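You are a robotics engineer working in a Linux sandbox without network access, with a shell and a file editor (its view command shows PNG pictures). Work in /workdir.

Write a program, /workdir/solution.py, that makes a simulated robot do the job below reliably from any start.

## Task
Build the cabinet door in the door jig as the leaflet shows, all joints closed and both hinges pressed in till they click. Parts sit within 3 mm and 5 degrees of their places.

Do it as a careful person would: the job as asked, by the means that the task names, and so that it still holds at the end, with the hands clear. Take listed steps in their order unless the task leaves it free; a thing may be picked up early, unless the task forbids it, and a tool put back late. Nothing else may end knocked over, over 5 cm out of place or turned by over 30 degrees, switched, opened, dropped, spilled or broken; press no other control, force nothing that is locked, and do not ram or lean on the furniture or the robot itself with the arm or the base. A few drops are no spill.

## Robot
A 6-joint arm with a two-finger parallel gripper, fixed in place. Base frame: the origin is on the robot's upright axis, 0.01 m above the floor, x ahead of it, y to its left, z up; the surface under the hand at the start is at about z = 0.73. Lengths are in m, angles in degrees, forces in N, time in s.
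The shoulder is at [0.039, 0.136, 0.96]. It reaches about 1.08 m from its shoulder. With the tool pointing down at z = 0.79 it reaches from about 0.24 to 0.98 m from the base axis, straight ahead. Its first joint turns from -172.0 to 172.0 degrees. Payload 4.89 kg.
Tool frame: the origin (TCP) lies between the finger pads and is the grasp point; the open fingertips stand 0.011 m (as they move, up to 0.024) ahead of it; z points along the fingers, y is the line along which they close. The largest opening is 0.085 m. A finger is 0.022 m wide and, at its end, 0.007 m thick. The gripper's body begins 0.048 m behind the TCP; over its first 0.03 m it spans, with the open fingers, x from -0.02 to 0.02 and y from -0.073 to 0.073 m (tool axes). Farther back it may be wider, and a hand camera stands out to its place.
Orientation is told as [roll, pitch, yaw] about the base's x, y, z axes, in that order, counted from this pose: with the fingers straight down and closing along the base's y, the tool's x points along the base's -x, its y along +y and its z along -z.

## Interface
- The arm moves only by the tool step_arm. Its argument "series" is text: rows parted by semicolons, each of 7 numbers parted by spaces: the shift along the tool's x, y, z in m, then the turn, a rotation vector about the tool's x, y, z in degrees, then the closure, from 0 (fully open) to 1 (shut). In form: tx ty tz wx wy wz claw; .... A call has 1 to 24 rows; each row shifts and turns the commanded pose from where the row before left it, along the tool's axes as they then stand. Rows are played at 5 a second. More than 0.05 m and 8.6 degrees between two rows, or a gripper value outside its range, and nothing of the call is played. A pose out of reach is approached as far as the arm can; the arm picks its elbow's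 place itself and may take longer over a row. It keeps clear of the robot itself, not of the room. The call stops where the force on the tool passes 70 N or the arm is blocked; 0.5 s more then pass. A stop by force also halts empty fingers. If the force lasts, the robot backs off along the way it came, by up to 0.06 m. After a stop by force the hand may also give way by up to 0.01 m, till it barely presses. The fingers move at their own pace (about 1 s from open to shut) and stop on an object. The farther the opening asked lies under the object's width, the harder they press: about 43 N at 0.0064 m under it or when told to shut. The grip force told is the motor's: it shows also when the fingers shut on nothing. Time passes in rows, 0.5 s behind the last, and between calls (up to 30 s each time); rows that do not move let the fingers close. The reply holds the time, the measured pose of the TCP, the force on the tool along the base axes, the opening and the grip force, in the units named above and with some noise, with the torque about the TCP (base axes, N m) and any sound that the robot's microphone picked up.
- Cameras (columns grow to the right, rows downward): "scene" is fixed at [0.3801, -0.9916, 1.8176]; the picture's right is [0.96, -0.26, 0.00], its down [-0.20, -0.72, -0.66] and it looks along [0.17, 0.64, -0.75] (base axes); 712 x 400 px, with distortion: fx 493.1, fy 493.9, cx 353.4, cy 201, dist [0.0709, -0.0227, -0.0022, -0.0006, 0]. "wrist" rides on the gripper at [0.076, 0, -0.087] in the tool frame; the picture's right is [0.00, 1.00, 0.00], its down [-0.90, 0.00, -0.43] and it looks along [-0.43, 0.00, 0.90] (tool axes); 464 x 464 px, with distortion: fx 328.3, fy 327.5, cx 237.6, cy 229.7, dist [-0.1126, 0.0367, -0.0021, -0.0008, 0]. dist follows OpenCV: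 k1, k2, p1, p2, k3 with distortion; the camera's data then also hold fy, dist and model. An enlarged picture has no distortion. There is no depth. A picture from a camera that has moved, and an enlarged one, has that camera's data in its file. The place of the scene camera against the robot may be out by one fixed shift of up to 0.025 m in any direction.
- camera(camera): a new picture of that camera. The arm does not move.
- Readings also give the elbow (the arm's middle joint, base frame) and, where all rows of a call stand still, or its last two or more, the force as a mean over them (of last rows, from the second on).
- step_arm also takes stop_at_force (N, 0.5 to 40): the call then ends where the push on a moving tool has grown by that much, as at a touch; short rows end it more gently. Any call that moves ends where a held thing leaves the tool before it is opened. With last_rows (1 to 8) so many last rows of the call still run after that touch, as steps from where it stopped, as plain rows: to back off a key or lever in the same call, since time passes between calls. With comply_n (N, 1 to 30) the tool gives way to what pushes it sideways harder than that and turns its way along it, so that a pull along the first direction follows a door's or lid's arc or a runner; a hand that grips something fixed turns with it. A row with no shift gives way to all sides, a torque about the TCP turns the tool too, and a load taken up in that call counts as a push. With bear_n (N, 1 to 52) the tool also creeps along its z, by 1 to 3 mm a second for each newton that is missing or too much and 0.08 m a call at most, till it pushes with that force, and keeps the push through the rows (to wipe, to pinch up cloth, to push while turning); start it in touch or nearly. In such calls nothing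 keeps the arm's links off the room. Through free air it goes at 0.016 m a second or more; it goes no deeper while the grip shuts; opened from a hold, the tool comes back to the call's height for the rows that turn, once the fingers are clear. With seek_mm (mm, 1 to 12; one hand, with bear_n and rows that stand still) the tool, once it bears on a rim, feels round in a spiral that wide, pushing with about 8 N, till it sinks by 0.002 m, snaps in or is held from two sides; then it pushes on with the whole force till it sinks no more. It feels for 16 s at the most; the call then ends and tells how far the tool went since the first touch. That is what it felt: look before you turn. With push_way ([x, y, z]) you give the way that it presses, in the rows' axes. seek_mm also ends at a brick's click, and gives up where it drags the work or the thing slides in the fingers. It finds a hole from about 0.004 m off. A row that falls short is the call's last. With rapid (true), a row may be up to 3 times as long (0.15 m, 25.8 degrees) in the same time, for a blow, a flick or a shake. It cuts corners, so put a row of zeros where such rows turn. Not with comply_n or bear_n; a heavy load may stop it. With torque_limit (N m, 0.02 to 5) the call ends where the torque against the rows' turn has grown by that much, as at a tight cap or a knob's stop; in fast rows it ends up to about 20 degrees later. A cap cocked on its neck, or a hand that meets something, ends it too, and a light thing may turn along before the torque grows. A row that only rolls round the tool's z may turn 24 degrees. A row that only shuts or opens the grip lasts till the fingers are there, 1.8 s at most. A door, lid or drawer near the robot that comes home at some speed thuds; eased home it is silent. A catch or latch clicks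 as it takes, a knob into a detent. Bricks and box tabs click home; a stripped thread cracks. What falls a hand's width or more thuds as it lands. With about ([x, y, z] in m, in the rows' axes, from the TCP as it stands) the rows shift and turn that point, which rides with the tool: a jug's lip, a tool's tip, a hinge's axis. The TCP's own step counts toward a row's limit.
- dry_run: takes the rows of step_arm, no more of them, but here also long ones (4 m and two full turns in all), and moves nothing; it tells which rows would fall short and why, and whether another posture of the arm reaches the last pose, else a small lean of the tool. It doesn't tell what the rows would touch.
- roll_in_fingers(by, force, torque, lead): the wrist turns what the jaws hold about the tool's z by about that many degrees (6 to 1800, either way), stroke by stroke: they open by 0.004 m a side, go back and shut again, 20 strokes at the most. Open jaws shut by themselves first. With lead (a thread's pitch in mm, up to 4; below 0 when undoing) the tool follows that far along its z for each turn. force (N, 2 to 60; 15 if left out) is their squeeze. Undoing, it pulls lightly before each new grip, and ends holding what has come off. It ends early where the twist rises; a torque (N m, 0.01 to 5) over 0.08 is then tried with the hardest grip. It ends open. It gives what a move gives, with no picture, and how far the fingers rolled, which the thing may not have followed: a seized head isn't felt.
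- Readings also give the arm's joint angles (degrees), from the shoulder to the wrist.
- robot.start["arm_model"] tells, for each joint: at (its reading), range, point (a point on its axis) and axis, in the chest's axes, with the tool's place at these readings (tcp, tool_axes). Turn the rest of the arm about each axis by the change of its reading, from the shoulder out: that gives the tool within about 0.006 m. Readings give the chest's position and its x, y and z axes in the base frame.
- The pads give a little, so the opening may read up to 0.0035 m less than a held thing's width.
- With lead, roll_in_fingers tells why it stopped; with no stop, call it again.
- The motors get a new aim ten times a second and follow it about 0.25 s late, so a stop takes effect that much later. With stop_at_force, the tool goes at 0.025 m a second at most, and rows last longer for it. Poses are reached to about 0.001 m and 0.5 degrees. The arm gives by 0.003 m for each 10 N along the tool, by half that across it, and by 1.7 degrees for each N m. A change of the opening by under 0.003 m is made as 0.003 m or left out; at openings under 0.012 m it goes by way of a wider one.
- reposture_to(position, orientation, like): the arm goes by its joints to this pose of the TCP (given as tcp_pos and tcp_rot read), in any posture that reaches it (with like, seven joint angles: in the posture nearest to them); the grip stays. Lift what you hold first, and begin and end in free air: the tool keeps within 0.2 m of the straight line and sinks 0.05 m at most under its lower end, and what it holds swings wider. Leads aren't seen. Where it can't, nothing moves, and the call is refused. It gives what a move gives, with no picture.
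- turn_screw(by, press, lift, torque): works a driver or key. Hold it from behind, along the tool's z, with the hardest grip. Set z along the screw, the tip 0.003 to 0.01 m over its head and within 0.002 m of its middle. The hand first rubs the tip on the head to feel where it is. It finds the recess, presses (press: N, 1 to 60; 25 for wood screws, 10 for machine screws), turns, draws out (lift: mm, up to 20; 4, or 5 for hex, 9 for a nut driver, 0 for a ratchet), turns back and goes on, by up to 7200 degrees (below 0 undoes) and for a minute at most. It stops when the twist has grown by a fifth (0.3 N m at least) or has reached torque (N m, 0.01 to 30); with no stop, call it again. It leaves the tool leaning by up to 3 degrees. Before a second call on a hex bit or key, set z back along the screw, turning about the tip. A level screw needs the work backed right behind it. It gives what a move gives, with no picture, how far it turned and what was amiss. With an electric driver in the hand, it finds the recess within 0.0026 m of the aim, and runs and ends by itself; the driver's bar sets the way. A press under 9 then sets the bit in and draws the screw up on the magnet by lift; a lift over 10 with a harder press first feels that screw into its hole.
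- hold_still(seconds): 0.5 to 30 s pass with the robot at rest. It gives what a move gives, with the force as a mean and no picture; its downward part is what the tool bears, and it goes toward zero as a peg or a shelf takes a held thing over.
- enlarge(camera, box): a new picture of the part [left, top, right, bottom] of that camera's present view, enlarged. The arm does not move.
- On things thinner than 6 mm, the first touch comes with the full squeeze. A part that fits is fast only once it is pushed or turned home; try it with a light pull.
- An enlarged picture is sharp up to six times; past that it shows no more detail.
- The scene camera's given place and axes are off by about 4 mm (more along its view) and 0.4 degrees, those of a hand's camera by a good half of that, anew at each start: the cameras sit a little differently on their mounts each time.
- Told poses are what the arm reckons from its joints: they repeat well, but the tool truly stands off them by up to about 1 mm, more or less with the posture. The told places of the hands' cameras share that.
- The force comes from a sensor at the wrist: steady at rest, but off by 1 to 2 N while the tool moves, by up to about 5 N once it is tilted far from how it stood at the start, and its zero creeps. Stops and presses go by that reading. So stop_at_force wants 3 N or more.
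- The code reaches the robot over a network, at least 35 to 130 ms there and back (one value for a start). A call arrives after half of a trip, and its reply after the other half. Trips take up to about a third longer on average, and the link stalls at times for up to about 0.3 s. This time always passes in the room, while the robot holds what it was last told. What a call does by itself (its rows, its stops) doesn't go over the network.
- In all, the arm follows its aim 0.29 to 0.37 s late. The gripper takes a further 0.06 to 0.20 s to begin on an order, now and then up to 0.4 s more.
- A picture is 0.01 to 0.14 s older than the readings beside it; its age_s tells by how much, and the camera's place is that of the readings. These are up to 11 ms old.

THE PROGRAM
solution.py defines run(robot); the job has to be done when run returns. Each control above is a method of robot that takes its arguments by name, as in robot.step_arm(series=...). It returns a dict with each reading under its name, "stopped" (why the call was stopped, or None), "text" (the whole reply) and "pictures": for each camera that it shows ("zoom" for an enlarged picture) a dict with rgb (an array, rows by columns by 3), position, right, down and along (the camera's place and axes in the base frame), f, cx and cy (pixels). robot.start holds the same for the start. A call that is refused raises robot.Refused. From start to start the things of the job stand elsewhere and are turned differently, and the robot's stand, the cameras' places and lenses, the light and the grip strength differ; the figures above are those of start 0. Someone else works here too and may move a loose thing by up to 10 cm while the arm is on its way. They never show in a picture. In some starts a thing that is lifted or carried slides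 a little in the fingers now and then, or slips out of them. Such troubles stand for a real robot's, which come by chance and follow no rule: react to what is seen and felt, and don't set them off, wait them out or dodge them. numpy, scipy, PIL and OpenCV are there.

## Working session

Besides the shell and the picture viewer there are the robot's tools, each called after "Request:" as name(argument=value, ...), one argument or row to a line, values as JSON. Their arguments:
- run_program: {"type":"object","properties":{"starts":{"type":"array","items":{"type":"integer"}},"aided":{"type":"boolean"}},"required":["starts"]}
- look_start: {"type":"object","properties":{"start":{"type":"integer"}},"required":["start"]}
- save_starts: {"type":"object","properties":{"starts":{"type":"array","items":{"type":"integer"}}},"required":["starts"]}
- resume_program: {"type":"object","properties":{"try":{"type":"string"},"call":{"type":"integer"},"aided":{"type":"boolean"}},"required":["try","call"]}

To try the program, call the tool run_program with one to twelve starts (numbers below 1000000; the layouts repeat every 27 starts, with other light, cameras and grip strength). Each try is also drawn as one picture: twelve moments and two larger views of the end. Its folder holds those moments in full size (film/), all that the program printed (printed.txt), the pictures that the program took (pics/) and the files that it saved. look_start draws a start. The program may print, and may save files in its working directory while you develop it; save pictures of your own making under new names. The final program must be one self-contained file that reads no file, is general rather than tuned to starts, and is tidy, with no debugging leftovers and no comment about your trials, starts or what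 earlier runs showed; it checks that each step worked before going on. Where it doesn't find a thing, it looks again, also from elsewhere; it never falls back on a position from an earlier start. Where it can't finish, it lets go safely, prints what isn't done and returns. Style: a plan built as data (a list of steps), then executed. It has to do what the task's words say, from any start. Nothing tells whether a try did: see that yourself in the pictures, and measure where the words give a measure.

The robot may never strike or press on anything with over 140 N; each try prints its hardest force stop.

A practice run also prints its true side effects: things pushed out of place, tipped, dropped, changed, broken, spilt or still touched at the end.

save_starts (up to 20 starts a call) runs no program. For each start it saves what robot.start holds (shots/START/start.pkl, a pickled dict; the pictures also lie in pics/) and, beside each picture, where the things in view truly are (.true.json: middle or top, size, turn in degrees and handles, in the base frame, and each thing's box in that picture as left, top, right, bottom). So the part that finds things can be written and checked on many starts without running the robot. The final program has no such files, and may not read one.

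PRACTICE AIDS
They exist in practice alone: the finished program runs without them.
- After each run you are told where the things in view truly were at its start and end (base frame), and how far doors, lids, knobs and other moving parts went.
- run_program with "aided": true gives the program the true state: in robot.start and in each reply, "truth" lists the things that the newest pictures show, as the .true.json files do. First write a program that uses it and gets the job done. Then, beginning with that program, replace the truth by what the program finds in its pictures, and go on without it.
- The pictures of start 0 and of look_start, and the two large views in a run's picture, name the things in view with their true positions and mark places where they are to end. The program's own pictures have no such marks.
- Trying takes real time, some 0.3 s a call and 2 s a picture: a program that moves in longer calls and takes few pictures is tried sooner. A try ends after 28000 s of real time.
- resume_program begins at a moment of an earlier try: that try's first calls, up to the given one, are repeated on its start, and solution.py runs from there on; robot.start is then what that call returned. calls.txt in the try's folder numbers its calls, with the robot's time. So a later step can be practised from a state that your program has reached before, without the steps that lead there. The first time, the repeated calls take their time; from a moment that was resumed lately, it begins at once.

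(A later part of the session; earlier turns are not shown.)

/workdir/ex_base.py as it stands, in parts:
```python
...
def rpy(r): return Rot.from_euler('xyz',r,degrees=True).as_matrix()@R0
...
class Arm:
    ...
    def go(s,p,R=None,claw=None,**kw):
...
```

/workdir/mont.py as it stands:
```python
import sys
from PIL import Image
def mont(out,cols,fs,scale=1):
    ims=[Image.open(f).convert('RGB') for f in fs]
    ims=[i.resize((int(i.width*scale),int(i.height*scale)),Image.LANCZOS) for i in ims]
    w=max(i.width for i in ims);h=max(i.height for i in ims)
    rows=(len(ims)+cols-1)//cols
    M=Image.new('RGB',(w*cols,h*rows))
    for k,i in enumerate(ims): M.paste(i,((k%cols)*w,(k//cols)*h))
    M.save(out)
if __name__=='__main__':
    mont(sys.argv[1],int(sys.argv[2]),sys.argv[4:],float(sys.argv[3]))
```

Request:
run_program(
  starts=[0],
  aided=true,
)

```text
start 0: the program ran to its end; ended at 67 s after 57 calls; force stops 0; side effects: none; picture: runs/005_start0/film.png
truly, at the start (base frame, m): plain stile middle [0.677, -0.087, 0.755], turned -90.0 degrees; end rail middle [0.8, 0.35, 0.74], turned 81.0 degrees; end rail middle [0.872, 0.219, 0.74], turned 16.0 degrees; center rail middle [0.581, 0.094, 0.75], turned -166.0 degrees; door slat middle [0.554, -0.495, 0.76], turned -84.0 degrees; door slat middle [0.59, -0.492, 0.76], turned -84.0 degrees; door slat middle [0.626, -0.489, 0.76], turned -84.0 degrees; door slat middle [0.662, -0.483, 0.76], turned -84.0 degrees; door slat middle [0.698, -0.482, 0.76], turned -84.0 degrees; door slat middle [0.733, -0.474, 0.76], turned -84.0 degrees; door slat middle [0.769, -0.473, 0.76], turned -84.0 degrees; door slat middle [0.805, -0.471, 0.76], turned -84.0 degrees; hinge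 stile middle [0.582, -0.076, 0.74], turned -76.0 degrees; cup hinge middle [0.544, 0.377, 0.74], turned 21.0 degrees; cup hinge middle [0.65, 0.367, 0.74], turned 50.0 degrees; rail block middle [0.731, 0.209, 0.746], turned -78.0 degrees
truly, at the end (base frame, m): plain stile middle [0.677, -0.087, 0.755], turned -90.0 degrees; end rail middle [0.8, 0.35, 0.74], turned 81.0 degrees; end rail middle [0.872, 0.219, 0.74], turned 16.0 degrees; center rail middle [0.581, 0.094, 0.75], turned -166.0 degrees; door slat middle [0.554, -0.495, 0.76], turned -84.0 degrees; door slat middle [0.59, -0.492, 0.76], turned -84.0 degrees; door slat middle [0.626, -0.489, 0.76], turned -84.0 degrees; door slat middle [0.662, -0.483, 0.76], turned -84.0 degrees; door slat middle [0.698, -0.482, 0.76], turned -84.0 degrees; door slat middle [0.733, -0.474, 0.76], turned -84.0 degrees; door slat middle [0.769, -0.473, 0.76], turned -84.0 degrees; door slat middle [0.805, -0.471, 0.76], turned -84.0 degrees; hinge stile middle [0.582, -0.076, 0.74], turned -76.0 degrees; cup hinge middle [0.544, 0.377, 0.74], turned 21.0 degrees; cup hinge middle [0.65, 0.367, 0.74], turned 50.0 degrees; slat block middle [0.68, -0.482, 0.741], turned -84.0 degrees
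1.7, 90.0, -133.8] []
go [ 0.6206 -0.35    0.88  ] [ 0.   0.  90.1] -> [0.6206, -0.3503, 0.8799] [0.0, 0.1, 90.1] None [-43.7, 30.2, 0.0, 91.5, 121.7, 90.0, -133.8] []
go [ 0.6209 -0.35    0.88  ] [ 0.   0.  90.1] -> [0.6206, -0.3503, 0.88] [0.0, 0.1, 90.1] None [-43.7, 30.2, 0.0, 91.5, 121.7, 90.0, -133.8] []
go [ 0.6212 -0.35    0.88  ] [ 0.   0.  90.1] -> [0.6206, -0.3503, 0.88] [0.0, 0.1, 90.1] None [-43.7, 30.2, 0.0, 91.5, 121.7, 90.0, -133.8] []
go [ 0.6215 -0.35    0.88  ] [ 0.   0.  90.1] -> [0.6218, -0.3504, 0.8797] [0.0, 0.1, 90.1] None [-43.6, 30.3, 0.0, 91.3, 121.6, 90.0, -133.8] []
go [ 0.6218 -0.35    0.88  ] [ 0.   0.  90.1] -> [0.6218, -0.3505, 0.8797] [0.0, 0.1, 90.1] None [-43.6, 30.3, 0.0, 91.3, 121.6, 90.0, -133.8] []
go [ 0.6218 -0.35    0.8797] [ 0.   0.  90.1] -> [0.6218, -0.3505, 0.8798] [0.0, 0.1, 90.1] None [-43.6, 30.3, 0.0, 91.3, 121.6, 90.0, -133.8] []
go [ 0.6218 -0.35    0.8794] [ 0.   0.  90.1] -> [0.6217, -0.3506, 0.8788] [0.0, 0.1, 90.1] None [-43.6, 30.4, 0.0, 91.3, 121.7, 90.0, -133.8] []
go [ 0.6218 -0.35    0.8791] [ 0.   0.  90.1] -> [0.6217, -0.3506, 0.8788] [0.0, 0.1, 90.1] None [-43.6, 30.4, 0.0, 91.3, 121.7, 90.0, -133.8] []
go [ 0.6218 -0.35    0.8788] [ 0.   0.  90.1] -> [0.6217, -0.3506, 0.8789] [0.0, 0.1, 90.1] None [-43.6, 30.4, 0.0, 91.3, 121.7, 90.0, -133.8] []
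go [ 0.6218 -0.35    0.8785] [ 0.   0.  90.1] -> [0.6219, -0.3506, 0.8777] [0.0, 0.1, 90.1] None [-43.6, 30.4, 0.0, 91.4, 121.9, 90.0, -133.8] []
go [ 0.6218 -0.35    0.8782] [ 0.   0.  90.1] -> [0.6218, -0.3506, 0.8777] [0.0, 0.1, 90.1] None [-43.6, 30.4, 0.0, 91.4, 121.9, 90.0, -133.8] []
go [ 0.6218 -0.35    0.8782] [ 0.   0.  90.1] -> [0.6219, -0.3506, 0.8778] [0.0, 0.1, 90.1] None [-43.6, 30.4, 0.0, 91.4, 121.9, 90.0, -133.8] []
go [ 0.6218 -0.35    0.8782] [ 0.   0.  90.2] -> [0.6218, -0.3506, 0.8777] [0.0, 0.1, 90.1] None [-43.6, 30.4, 0.0, 91.4, 121.9, 90.0, -133.8] []
go [ 0.6218 -0.35    0.8782] [ 0.   0.  90.3] -> [0.6218, -0.3506, 0.8777] [0.0, 0.1, 90.1] None [-43.6, 30.4, 0.0, 91.4, 121.9, 90.0, -133.8] []
go [ 0.6218 -0.35    0.8782] [ 0.   0.  90.4] -> [0.6218, -0.3506, 0.8777] [0.0, 0.1, 90.1] None [-43.6, 30.4, 0.0, 91.4, 121.9, 90.0, -133.8] []
go [ 0.6218 -0.35    0.8782] [ 0.   0.  90.5] -> [0.6218, -0.3506, 0.8777] [0.0, 0.1, 90.1] None [-43.6, 30.4, 0.0, 91.4, 121.9, 90.0, -133.8] []
go [ 0.6218 -0.35    0.8782] [ 0.   0.  90.6] -> [0.6218, -0.3506, 0.8778] [0.0, 0.1, 90.1] None [-43.6, 30.4, 0.0, 91.4, 121.9, 90.0, -133.8] []
```

```bash
cd /workdir; R=$(ls -d runs/* | tail -1); echo $R; grep -v -e chest -e elbow -e 'joint' $R/printed.txt | cut -c1-330 | head -42;  python3 mont.py t/a.png 2 1 $R/{g0,g0.35,g0.75,gside,gside2,gback}.png; python3 mont.py t/b.png 3 1 $R/{w0,w0.35,w0.75,p0,pz0,pzz}.png
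```

```text
runs/005_start0
go [ 0.5  -0.3   0.95] [ 0.  51.  80.2] -> [0.4996, -0.3006, 0.9502] [-0.2, 50.9, 80.0] None [-29.8, 17.0, 0.0, 123.4, 163.2, 136.8, -119.8] []
go [ 0.5  -0.3   0.95] [ 0.  51.  80.2] -> [0.4998, -0.3001, 0.9502] [-0.1, 51.1, 80.0] None [-29.6, 17.1, 0.0, 123.4, 163.3, 137.0, -119.7] []
0 0.0851
go [ 0.5  -0.3   0.95] [ 0.  51.  80.2] -> [0.4998, -0.3001, 0.9503] [-0.1, 51.1, 80.0] None [-29.6, 17.1, 0.0, 123.4, 163.3, 137.0, -119.7] []
go [ 0.5  -0.3   0.95] [ 0.  51.  80.2] -> [0.4998, -0.3002, 0.9503] [-0.1, 51.1, 80.0] None [-29.6, 17.1, 0.0, 123.4, 163.3, 137.0, -119.7] []
0.35 0.0551
go [ 0.5  -0.3   0.95] [ 0.  51.  80.2] -> [0.4998, -0.3001, 0.9503] [-0.1, 51.1, 80.0] None [-29.6, 17.1, 0.0, 123.4, 163.3, 137.0, -119.7] []
go [ 0.5  -0.3   0.95] [ 0.  51.  80.2] -> [0.4998, -0.3002, 0.9503] [-0.1, 51.1, 80.0] None [-29.6, 17.1, 0.0, 123.4, 163.3, 137.0, -119.7] []
0.75 0.0211
go [ 0.5  -0.3   0.95] [-51.    0.   -9.8] -> [0.5002, -0.3, 0.9501] [-50.9, -0.1, -9.7] None [-29.7, 17.1, 0.0, 123.3, 163.3, 136.9, -29.9] []
go [ 0.5  -0.3   0.95] [  0.  -51.  -99.8] -> [0.5003, -0.3002, 0.9501] [0.0, -50.8, -99.8] None [-29.7, 17.1, 0.0, 123.3, 163.1, 136.8, 60.1] []
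go [ 0.6  -0.1   1.05] [ 0. 10.  0.] -> [0.5993, -0.0992, 1.05] [-0.1, 9.8, 0.3] None [-22.8, 12.1, 0.0, 88.4, 91.5, 93.9, -22.8] []
{'position': array([ 0.5397, -0.0991,  1.1479]), 'right': array([-6.4e-03,  1.0e+00, -1.0e-04]), 'down': array([0.9628, 0.0062, 0.2702]), 'along': array([ 0.2702,  0.0017, -0.9628]), 'f': 328.3, 'cx': 237.6, 'cy': 229.7, 'fy': 327.5, 'dist': array([-0.1126,  0.0367, -0.0021, -0.0008,  0.    ]), 'model': 'radial', 'age_s': 0.102}
{'position': array([ 0.5396, -0.0992,  1.1479]), 'right': array([-5.9e-03,  1.0e+00,  3.0e-04]), 'down': array([0.9628, 0.0056, 0.2703]), 'along': array([ 0.2703,  0.0019, -0.9628]), 'f': 300.2, 'cx': 237.0, 'cy': 227.8, 'age_s': 0.098}
{'position': array([ 0.5396, -0.0993,  1.1479]), 'right': array([-5.5e-03,  1.0e+00,  3.0e-04]), 'down': array([0.9627, 0.0052, 0.2704]), 'along': array([ 0.2704,  0.0018, -0.9627]), 'f': 328.3, 'cx': 237.6, 'cy': 229.7, 'fy': 327.5, 'dist': array([-0.1126,  0.0367, -0.0021, -0.0008,  0.    ]), 'model': 'radial', 'age_s': 0.094}
{'position': array([ 0.5396, -0.0993,  1.1479]), 'right': array([-5.4e-03,  1.0e+00,  2.0e-04]), 'down': array([0.9627, 0.0052, 0.2704]), 'along': array([ 0.2704,  0.0017, -0.9627]), 'f': 300.2, 'cx': 237.0, 'cy': 227.8, 'age_s': 0.104}
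go [ 0.62 -0.35  0.78] [ 0.  0. 90.] -> [0.6207, -0.35, 0.7804] [0.1, 0.0, 90.2] None [-43.6, 38.4, 0.0, 95.3, 133.6, 90.1, -133.8] []
go [ 0.62 -0.35  0.78] [ 0.  0. 90.] -> [0.6207, -0.3497, 0.7803] [0.0, 0.1, 90.1] None [-43.6, 38.4, 0.0, 95.4, 133.8, 90.1, -133.7] []
go [ 0.62 -0.35  0.72] [ 0.  0. 90.] -> [0.6208, -0.3498, 0.7418] [0.0, 0.1, 90.1] stopped in row 2: the force on the tool changed by as much as was asked; the commanded pose now lies on the row's line, as far along as the tool got [-43.6, 42.1, 0.0, 96.0, 138.2, 90.1, -133.8] []
time: 30.0
tcp_pos: [0.6208, -0.3498, 0.7418]
tcp_rot: [0.0, 0.1, 90.1]
ft_force: [-0.1, 0.4, 1.2]
wrist_torque: [-0.02, -0.01, -0.01]
finger_gap: 0.0851
grip_force: 0.9
stopped in row 2: the force on the tool changed by as much as was asked; the commanded pose now lies on the row's line, as far along as the tool got
go [ 0.62 -0.35  0.78] [ 0.  0. 90.] -> [0.6199, -0.35, 0.7795] [0.0, 0.1, 90.1] None [-43.7, 38.3, 0.0, 95.6, 134.0, 90.1, -133.8] []
go [ 0.62 -0.35  0.78] [ 0.  0. 90.] -> [0.6198, -0.35, 0.7794] [0.0, 0.1, 90.1] None [-43.7, 38.3, 0.0, 95.6, 134.0, 90.1, -133.8] []
go [ 0.62 -0.35  0.72] [ 0.  0. 90.] -> [0.6196, -0.3494, 0.7515] [0.0, 0.1, 90.1] stopped in row 2: the force on the tool changed by as much as was asked; the commanded pose now lies on the row's line, as far along as the tool got [-43.7, 41.0, 0.0, 96.1, 137.2, 90.0, -133.8] []
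time: 34.9
tcp_pos: [0.6196, -0.3494, 0.7515]
tcp_rot: [0.0, 0.1, 90.1]
ft_force: [0.2, -0.1, 1.7]
wrist_torque: [0.02, 0.05, 0.0]
finger_gap: 0.0511
grip_force: 0.7
stopped in row 2: the force on the tool changed by as much as was asked; the commanded pose now lies on the row's line, as far along as the tool got
go [ 0.62 -0.35  0.78] [ 0.  0. 90.] -> [0.6201, -0.3506, 0.7803] [0.0, 0.1, 90.1] None [-43.7, 38.4, 0.0, 95.4, 133.8, 90.1, -133.9] []
go [ 0.62 -0.35  0.78] [ 0.  0. 90.] -> [0.6201, -0.3506, 0.7802] [0.0, 0.1, 90.1] None [-43.7, 38.4, 0.0, 95.4, 133.8, 90.1, -133.9] []
go [ 0.62 -0.35  0.72] [ 0.  0. 90.] -> [0.6204, -0.3508, 0.7548] [0.0, 0.0, 90.1] stopped in row 2: the force on the tool changed by as much as was asked; the commanded pose now lies on the row's line, as far along as the tool got [-43.7, 40.8, 0.0, 95.8, 136.6, 90.0, -133.9] []
time: 39.7
```

View /workdir/t/a.png

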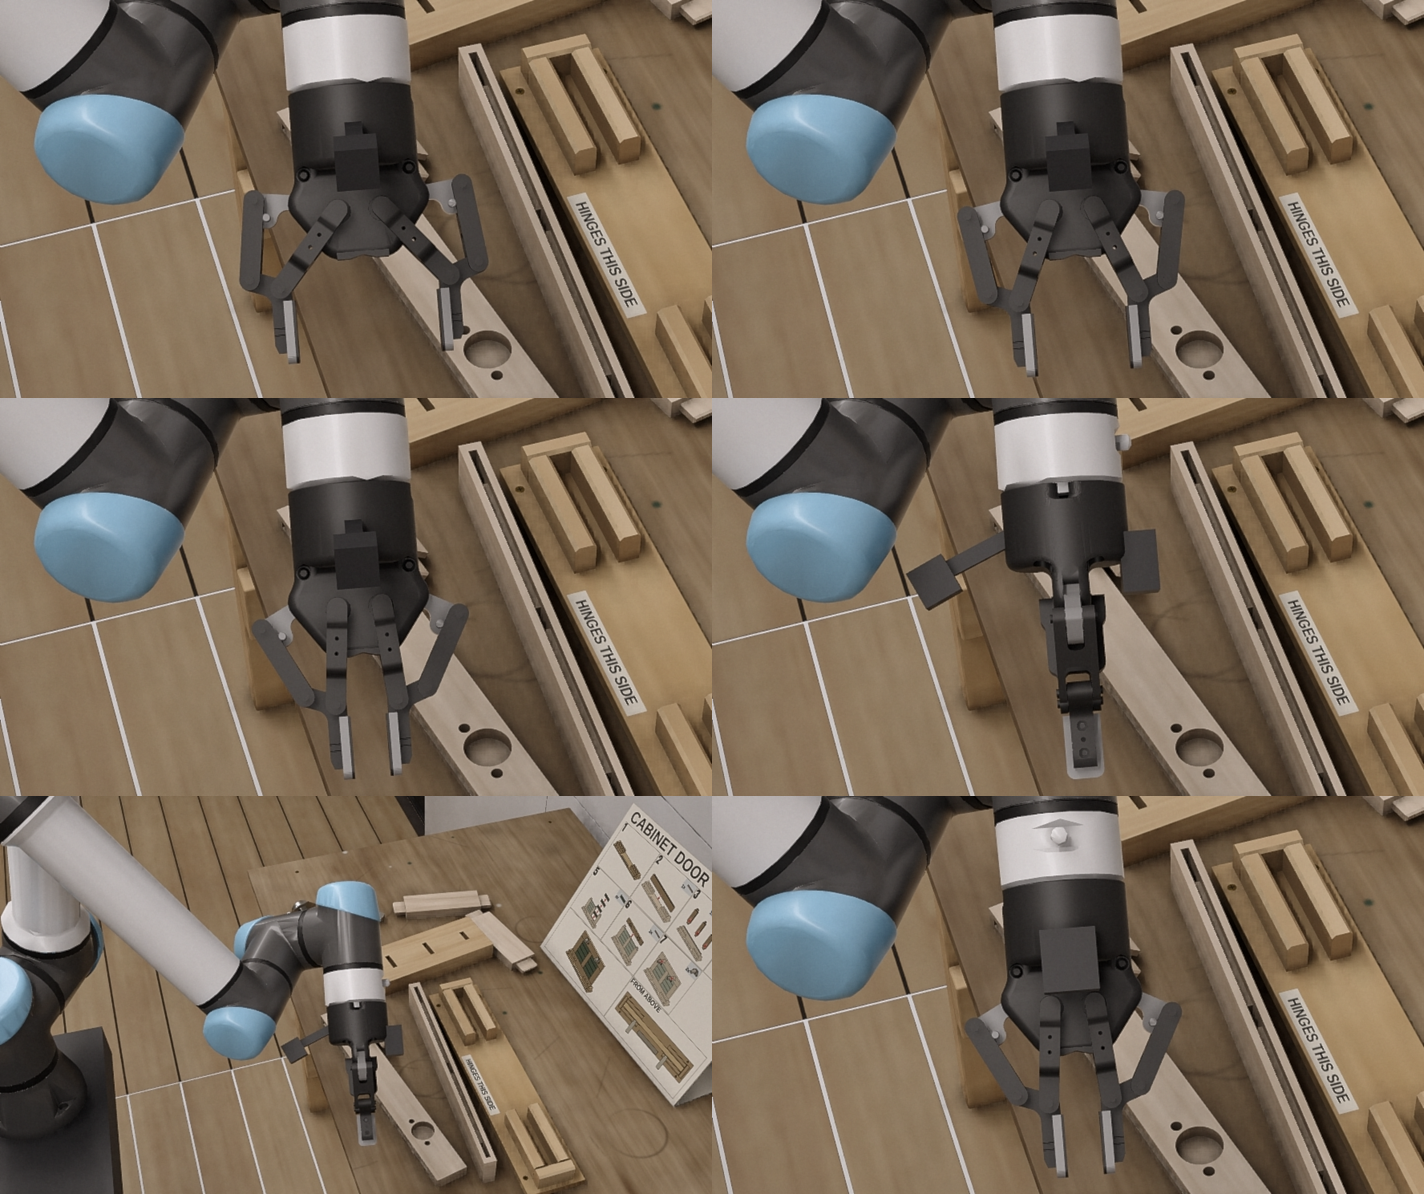

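View /workdir/t/b.png

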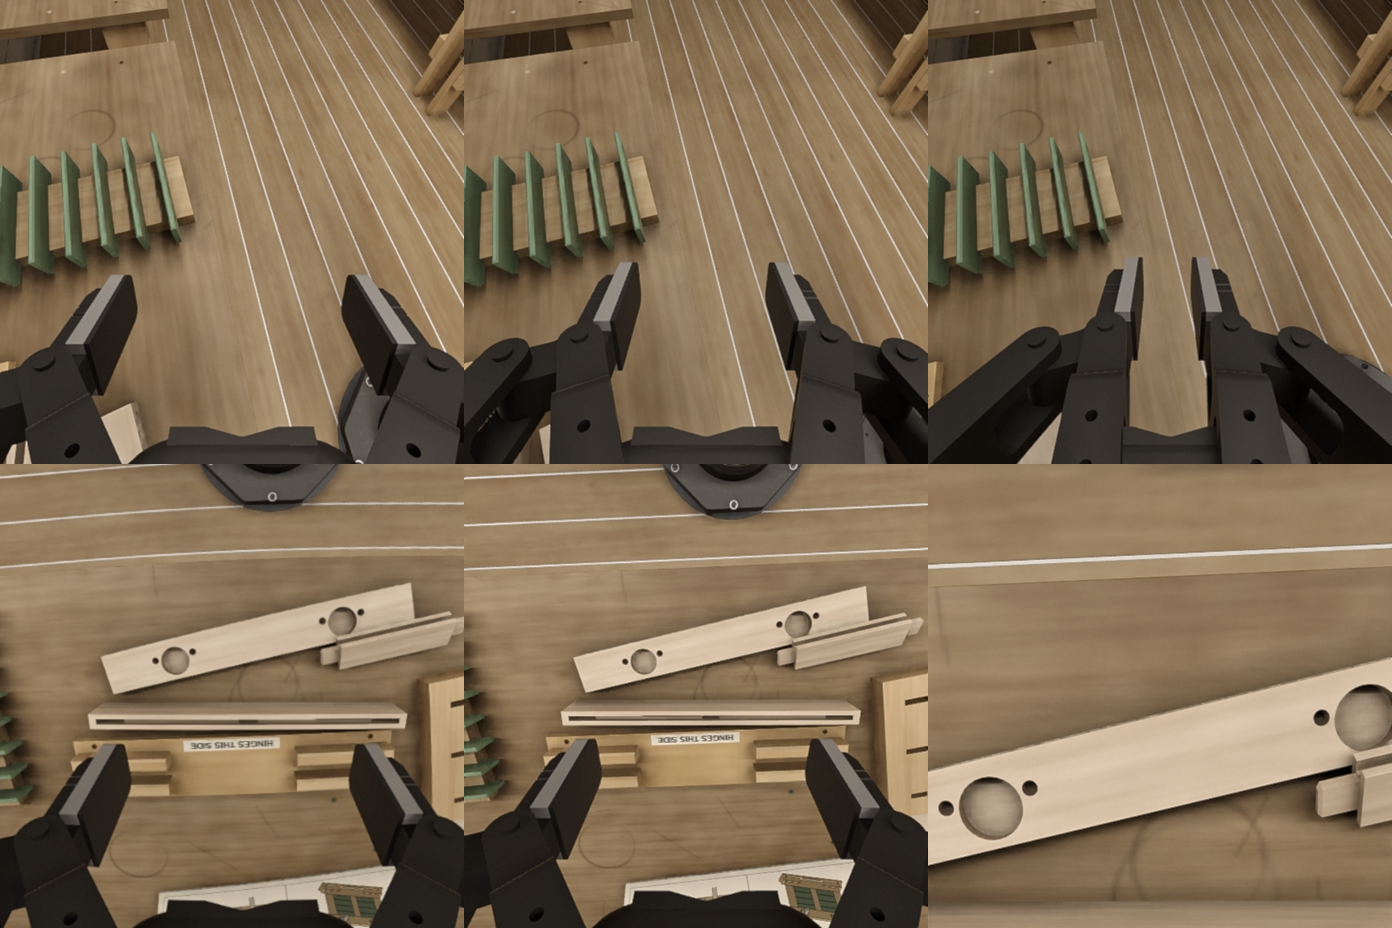

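```bash
cd /workdir; cat ex_base.py > solution.py; cat >> solution.py <<'E'
def run(robot):
    a=Arm(robot)
    import builtins
    out=[]
    def rep(tag):
        e=(np.array(a.last['tcp_pos'])-a.p)*1000; er=Rot.from_matrix(rpy(a.last['tcp_rot'])@a.R.T).as_rotvec(degrees=True)
        out.append(f"{tag} {e.round(1)} {er.round(2)} t={a.last['time']}")
    def rows(ds,**kw):
        s=[]
        for d in ds:
            d=np.array(list(d)+[0]*(6-len(d)),float); d[:3]/=1000
            s.append(' '.join('%.6f'%v for v in [*(a.R.T@d[:3]),*(a.R.T@d[3:]),a.claw])); a.p=a.p+d[:3]; a.R=Rot.from_rotvec(d[3:],degrees=True).as_matrix()@a.R
        a.last=robot.step_arm(series=';'.join(s),**kw)
    a.go([.72,-.1,.95],rpy([0,-45,0])); rep('big')
    for i in range(2): rows([[0,0,0]]*3); rep('still')
    for i in range(5): rows([[0,0,4],[0,0,0],[0,0,-4],[0,0,0]]); rep('updown4')
    for i in range(4): rows([[0.3,0,4],[0,0,0],[0,0,-4],[0,0,0]]); rep('updown4+.3x')
    for i in range(4): rows([[0,0,4,0,0,.15],[0,0,0],[0,0,-4],[0,0,0]]); rep('updown4+.15deg')
    for i in range(5): rows([[0,0,-1.2]]); rep('down1.2')
    for i in range(4): rows([[0,0,-1]]*5); rep('down1x5')
    for i in range(4): rows([[0,0,-.25]]*12); rep('down.25x12')
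    for i in range(4): rows([[0,0,-5]],stop_at_force=4); rep('down5 guarded')
    for i in range(6): rows([[0,.5,0]]); rep('y.5')
    for i in range(4): rows([[0,0,0,0,0,.4]]); rep('yaw.4')
    for i in range(4): rows([[0,0,40],[0,0,-40],[0,0,0]]); rep('updown40')
    open('o.txt','w').write('\n'.join(out))
E
```

```text
(no output)
```

Request:
run_program(
  starts=[0],
  aided=true,
)

```text
start 0: the program ran to its end; ended at 71 s after 47 calls; force stops 0; side effects: none; picture: runs/006_start0/film.png
truly, at the start (base frame, m): plain stile middle [0.677, -0.087, 0.755], turned -90.0 degrees; end rail middle [0.8, 0.35, 0.74], turned 81.0 degrees; end rail middle [0.872, 0.219, 0.74], turned 16.0 degrees; center rail middle [0.581, 0.094, 0.75], turned -166.0 degrees; door slat middle [0.554, -0.495, 0.76], turned -84.0 degrees; door slat middle [0.59, -0.492, 0.76], turned -84.0 degrees; door slat middle [0.626, -0.489, 0.76], turned -84.0 degrees; door slat middle [0.662, -0.483, 0.76], turned -84.0 degrees; door slat middle [0.698, -0.482, 0.76], turned -84.0 degrees; door slat middle [0.733, -0.474, 0.76], turned -84.0 degrees; door slat middle [0.769, -0.473, 0.76], turned -84.0 degrees; door slat middle [0.805, -0.471, 0.76], turned -84.0 degrees; hinge stile middle [0.582, -0.076, 0.74], turned -76.0 degrees; cup hinge middle [0.544, 0.377, 0.74], turned 21.0 degrees; cup hinge middle [0.65, 0.367, 0.74], turned 50.0 degrees; rail block middle [0.731, 0.209, 0.746], turned -78.0 degrees
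truly, at the end (base frame, m): plain stile middle [0.677, -0.087, 0.755], turned -90.0 degrees; end rail middle [0.8, 0.35, 0.74], turned 81.0 degrees; end rail middle [0.872, 0.219, 0.74], turned 16.0 degrees; center rail middle [0.581, 0.094, 0.75], turned -166.0 degrees; door slat middle [0.554, -0.495, 0.76], turned -84.0 degrees; door slat middle [0.59, -0.492, 0.76], turned -84.0 degrees; door slat middle [0.626, -0.489, 0.76], turned -84.0 degrees; door slat middle [0.662, -0.483, 0.76], turned -84.0 degrees; door slat middle [0.698, -0.482, 0.76], turned -84.0 degrees; door slat middle [0.733, -0.474, 0.76], turned -84.0 degrees; door slat middle [0.769, -0.473, 0.76], turned -84.0 degrees; door slat middle [0.805, -0.471, 0.76], turned -84.0 degrees; hinge stile middle [0.582, -0.076, 0.74], turned -76.0 degrees; cup hinge middle [0.544, 0.377, 0.74], turned 21.0 degrees; cup hinge middle [0.65, 0.367, 0.74], turned 50.0 degrees; rail block middle [0.731, 0.209, 0.746], turned -78.0 degrees
go [ 0.72 -0.1   0.95] [  0. -45.   0.] -> [0.7196, -0.1001, 0.95] [0.2, -44.7, 0.0] None [-27.2, 21.2, 0.0, 118.7, 181.3, 71.0, -20.1] []
```

```bash
cd /workdir; R=$(ls -d runs/* | tail -1); cat $R/o.txt
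```

```text
big [-0.4 -0.1  0. ] [0.14 0.3  0.14] t=2.8
still [-0.3  0.  -0.3] [0.14 0.1  0.14] t=4.2
still [-0.3  0.  -0.3] [0.14 0.1  0.14] t=5.5
updown4 [-0.2 -0.1 -0.3] [0.14 0.1  0.14] t=7.1
updown4 [-0.2 -0.1 -0.4] [0.14 0.1  0.14] t=8.7
updown4 [-0.2 -0.2 -0.2] [0.14 0.1  0.14] t=10.3
updown4 [-0.3 -0.1 -0.2] [0.14 0.1  0.14] t=11.9
updown4 [-0.3 -0.1 -0.2] [0.14 0.1  0.14] t=13.5
updown4+.3x [ 0.3 -0.1 -0.2] [0.14 0.1  0.14] t=15.1
updown4+.3x [-0.1 -0.1 -0.1] [0.14 0.1  0.14] t=16.7
updown4+.3x [-0.4 -0.1 -0.1] [0.14 0.1  0.14] t=18.3
updown4+.3x [ 0.3 -0.1 -0.1] [0.14 0.1  0.14] t=19.9
updown4+.15deg [ 0.3 -0.1 -0.1] [ 0.14  0.1  -0.01] t=21.5
updown4+.15deg [ 0.2 -0.1 -0.1] [ 0.14  0.1  -0.16] t=23.1
updown4+.15deg [ 0.1 -0.2 -0.1] [0.14 0.1  0.19] t=24.7
updown4+.15deg [ 0.1 -0.2 -0.1] [0.14 0.1  0.04] t=26.3
down1.2 [ 0.  -0.6 -0.1] [0.14 0.1  0.04] t=27.3
down1.2 [-0.3 -0.4 -0.1] [0.14 0.1  0.04] t=28.3
down1.2 [ 0.  -0.4  0.3] [0.14 0.1  0.04] t=29.3
down1.2 [-0.1 -0.2  0.4] [0.14 0.1  0.04] t=30.3
down1.2 [-0.1 -0.4  0.4] [0.14 0.1  0.04] t=31.3
down1x5 [0.  0.  0.1] [0.14 0.1  0.04] t=33.1
down1x5 [ 0.1 -0.1  0.2] [0.14 0.1  0.04] t=34.9
down1x5 [ 0.  -0.1  0.5] [0.14 0.1  0.04] t=36.6
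down1x5 [0.2 0.  0.5] [0.14 0.1  0.04] t=38.5
down.25x12 [0.  0.  0.4] [0.14 0.1  0.04] t=41.6
down.25x12 [ 0.  -0.3  0.1] [0.14 0.1  0.04] t=44.8
down.25x12 [ 0.1 -0.5 -0.6] [0.14 0.1  0.04] t=48.0
down.25x12 [ 0.  -0.3 -0.9] [0.14 0.1  0.04] t=51.2
down5 guarded [ 0.  -0.2 -1.1] [0.14 0.1  0.04] t=52.2
down5 guarded [-0.1 -0.1 -0.9] [0.14 0.1  0.04] t=53.2
down5 guarded [-0.2 -0.3 -1.1] [0.14 0.1  0.04] t=54.2
down5 guarded [-0.2 -0.3 -1.2] [0.14 0.1  0.04] t=55.2
y.5 [-0.1  0.2 -1. ] [0.14 0.1  0.04] t=56.2
y.5 [-0.1 -0.4 -1. ] [0.14 0.1  0.04] t=57.2
y.5 [ 0.4  0.1 -1.1] [0.14 0.1  0.04] t=58.2
y.5 [ 0.4 -0.5 -1.2] [0.14 0.1  0.04] t=59.2
y.5 [ 0.5  0.1 -1.1] [0.14 0.1  0.04] t=60.2
y.5 [ 0.4 -0.4 -1.2] [0.14 0.1  0.04] t=61.2
yaw.4 [-0.3 -0.2 -1.3] [0.14 0.1  0.14] t=62.2
yaw.4 [-0.3 -0.2 -1.3] [0.14 0.1  0.04] t=63.2
yaw.4 [-0.3 -0.3 -1.2] [ 0.14  0.1  -0.16] t=64.2
yaw.4 [-0.4 -0.4 -1.3] [ 0.14  0.11 -0.06] t=65.2
updown40 [-0.3  0.1 -0.8] [ 0.14  0.11 -0.06] t=66.6
updown40 [-0.1  0.  -1. ] [ 0.14  0.11 -0.06] t=68.0
updown40 [-0.2 -0.1 -0.5] [ 0.14  0.11 -0.06] t=69.4
updown40 [-0.1  0.  -1.2] [ 0.14  0.11 -0.06] t=70.8
```

```bash
cd /workdir; cat ex_base.py > solution.py; cat >> solution.py <<'E'
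def run(robot):
    a=Arm(robot)
    out=[]
    def rep(tag):
        e=(np.array(a.last['tcp_pos'])-P0)*1000; er=Rot.from_matrix(rpy(a.last['tcp_rot'])@Q0.T).as_rotvec(degrees=True)
        out.append(f"{tag} {e.round(1)} {er.round(2)}")
    def via(ts,**kw):
        s=[]
        for t in ts:
            p=P0+np.array(t[:3])/1000; R=Rot.from_rotvec(t[3:],degrees=True).as_matrix()@Q0
            d=(a.R.T@(p-a.p)).round(4); w=Rot.from_matrix(a.R.T@R).as_rotvec(degrees=True).round(1)
            s.append(' '.join('%.4f'%v for v in [*d,*w,a.claw])); a.p=a.p+a.R@d; a.R=a.R@Rot.from_rotvec(w,degrees=True).as_matrix()
        a.last=robot.step_arm(series=';'.join(s),**kw)
    for pit in (0,-45):
        P0=np.array([.72,-.1,.95]); Q0=rpy([0,pit,7])
        a.go(P0,Q0); rep('big')
        for i in range(7):
            t=np.array([.2,.2,.2,.1,.1,.1])*i; o=np.array([4,4,4,2,2,2])
            via([t+o,t+o,t,t,t,t]); rep(f'all {t[0]:.1f} {t[3]:.1f}')
        for i in range(4):
            t=np.array([.2,.2,.2,.1,.1,.1])*i; o=-np.array([2.4,2.4,2.4,1.2,1.2,1.2])
            via([t+o,t+o,t,t,t,t]); rep(f'neg {t[0]:.1f} {t[3]:.1f}')
        via([t-[0,0,4*k,0,0,0] for k in range(1,6)]); rep('down20')
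        via([t-[0,0,30,0,0,0]],stop_at_force=4); rep('down30')
    open('o.txt','w').write('\n'.join(out))
E
```

```text
(no output)
```

Request:
run_program(
  starts=[0],
  aided=true,
)

```text
start 0: the program ran to its end; ended at 55 s after 28 calls; force stops 0; side effects: none; picture: runs/007_start0/film.png
truly, at the start (base frame, m): plain stile middle [0.677, -0.087, 0.755], turned -90.0 degrees; end rail middle [0.8, 0.35, 0.74], turned 81.0 degrees; end rail middle [0.872, 0.219, 0.74], turned 16.0 degrees; center rail middle [0.581, 0.094, 0.75], turned -166.0 degrees; door slat middle [0.554, -0.495, 0.76], turned -84.0 degrees; door slat middle [0.59, -0.492, 0.76], turned -84.0 degrees; door slat middle [0.626, -0.489, 0.76], turned -84.0 degrees; door slat middle [0.662, -0.483, 0.76], turned -84.0 degrees; door slat middle [0.698, -0.482, 0.76], turned -84.0 degrees; door slat middle [0.733, -0.474, 0.76], turned -84.0 degrees; door slat middle [0.769, -0.473, 0.76], turned -84.0 degrees; door slat middle [0.805, -0.471, 0.76], turned -84.0 degrees; hinge stile middle [0.582, -0.076, 0.74], turned -76.0 degrees; cup hinge middle [0.544, 0.377, 0.74], turned 21.0 degrees; cup hinge middle [0.65, 0.367, 0.74], turned 50.0 degrees; rail block middle [0.731, 0.209, 0.746], turned -78.0 degrees
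truly, at the end (base frame, m): plain stile middle [0.677, -0.087, 0.755], turned -90.0 degrees; end rail middle [0.8, 0.35, 0.74], turned 81.0 degrees; end rail middle [0.872, 0.219, 0.74], turned 16.0 degrees; center rail middle [0.581, 0.094, 0.75], turned -166.0 degrees; door slat middle [0.554, -0.495, 0.76], turned -84.0 degrees; door slat middle [0.59, -0.492, 0.76], turned -84.0 degrees; door slat middle [0.626, -0.489, 0.76], turned -84.0 degrees; door slat middle [0.662, -0.483, 0.76], turned -84.0 degrees; door slat middle [0.698, -0.482, 0.76], turned -84.0 degrees; door slat middle [0.733, -0.474, 0.76], turned -84.0 degrees; door slat middle [0.769, -0.473, 0.76], turned -84.0 degrees; door slat middle [0.805, -0.471, 0.76], turned -84.0 degrees; hinge stile middle [0.582, -0.076, 0.74], turned -76.0 degrees; cup hinge middle [0.544, 0.377, 0.74], turned 21.0 degrees; rail block middle [0.731, 0.209, 0.746], turned -78.0 degrees; door leaflet middle [1.067, -0.007, 0.863], turned -81.0 degrees
go [ 0.72 -0.1   0.95] [0. 0. 7.] -> [0.7198, -0.1006, 0.9491] [0.1, 0.0, 7.2] None [-20.3, 26.7, 0.0, 85.5, 112.2, 89.9, -27.4] []
go [ 0.72 -0.1   0.95] [ -0. -45.   7.] -> [0.7202, -0.1002, 0.9494] [-0.1, -44.9, 7.1] None [-29.2, 21.3, 0.0, 118.2, 178.3, 65.4, -27.5] []
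```

```bash
cd /workdir; R=$(ls -d runs/* | tail -1); cat $R/o.txt
```

```text
big [-0.2 -0.6 -0.9] [0.1  0.01 0.2 ]
all 0.0 0.0 [-0.6  0.1  0.7] [-0.07 -0.21  0.2 ]
all 0.2 0.1 [0.1 0.4 0. ] [0.06 0.31 0.2 ]
all 0.4 0.2 [0.5 0.6 0.2] [0.05 0.41 0.2 ]
all 0.6 0.3 [0.6 0.8 0.2] [0.06 0.31 0.2 ]
all 0.8 0.4 [0.9 0.9 0.6] [0.35 0.45 0.6 ]
all 1.0 0.5 [1.2 0.7 0.7] [0.73 0.6  0.7 ]
all 1.2 0.6 [1.4 1.1 1.2] [0.63 0.59 0.8 ]
neg 0.0 0.0 [0.  0.2 0. ] [0.07 0.21 0.1 ]
neg 0.2 0.1 [0.  0.3 0.4] [0.06 0.31 0.1 ]
neg 0.4 0.2 [0.3 0.5 0.3] [0.06 0.31 0.2 ]
neg 0.6 0.3 [0.5 0.5 0.4] [0.15 0.42 0.3 ]
down20 [  0.6   0.5 -19.4] [0.15 0.42 0.3 ]
down30 [  0.6   0.5 -29.5] [0.15 0.42 0.3 ]
big [ 0.2 -0.2 -0.6] [-0.08  0.09  0.03]
all 0.0 0.0 [ 0.7 -0.2 -0.5] [-0.15  0.08  0.06]
all 0.2 0.1 [-0.1 -0.3  0.6] [0.05 0.21 0.17]
all 0.4 0.2 [ 0.7 -0.2  0.6] [0.17 0.32 0.31]
all 0.6 0.3 [0.9 0.1 0.5] [0.09 0.41 0.44]
all 0.8 0.4 [1.  0.7 0.6] [0.43 0.56 0.69]
all 1.0 0.5 [1.3 0.5 1.1] [0.3  0.44 0.65]
all 1.2 0.6 [1.3 0.7 1. ] [0.85 0.71 0.61]
neg 0.0 0.0 [-0.1  0.   0.4] [ 0.09 -0.19 -0.03]
neg 0.2 0.1 [0.1 0.4 0.6] [-0.15  0.08  0.16]
neg 0.4 0.2 [ 0.1 -0.1  0.8] [-0.08  0.09  0.23]
neg 0.6 0.3 [0.5 0.4 1.1] [-0.01  0.1   0.3 ]
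down20 [  0.4   0.3 -19.3] [-0.01  0.1   0.3 ]
down30 [  0.6   0.3 -29.2] [-0.01  0.1   0.3 ]
```

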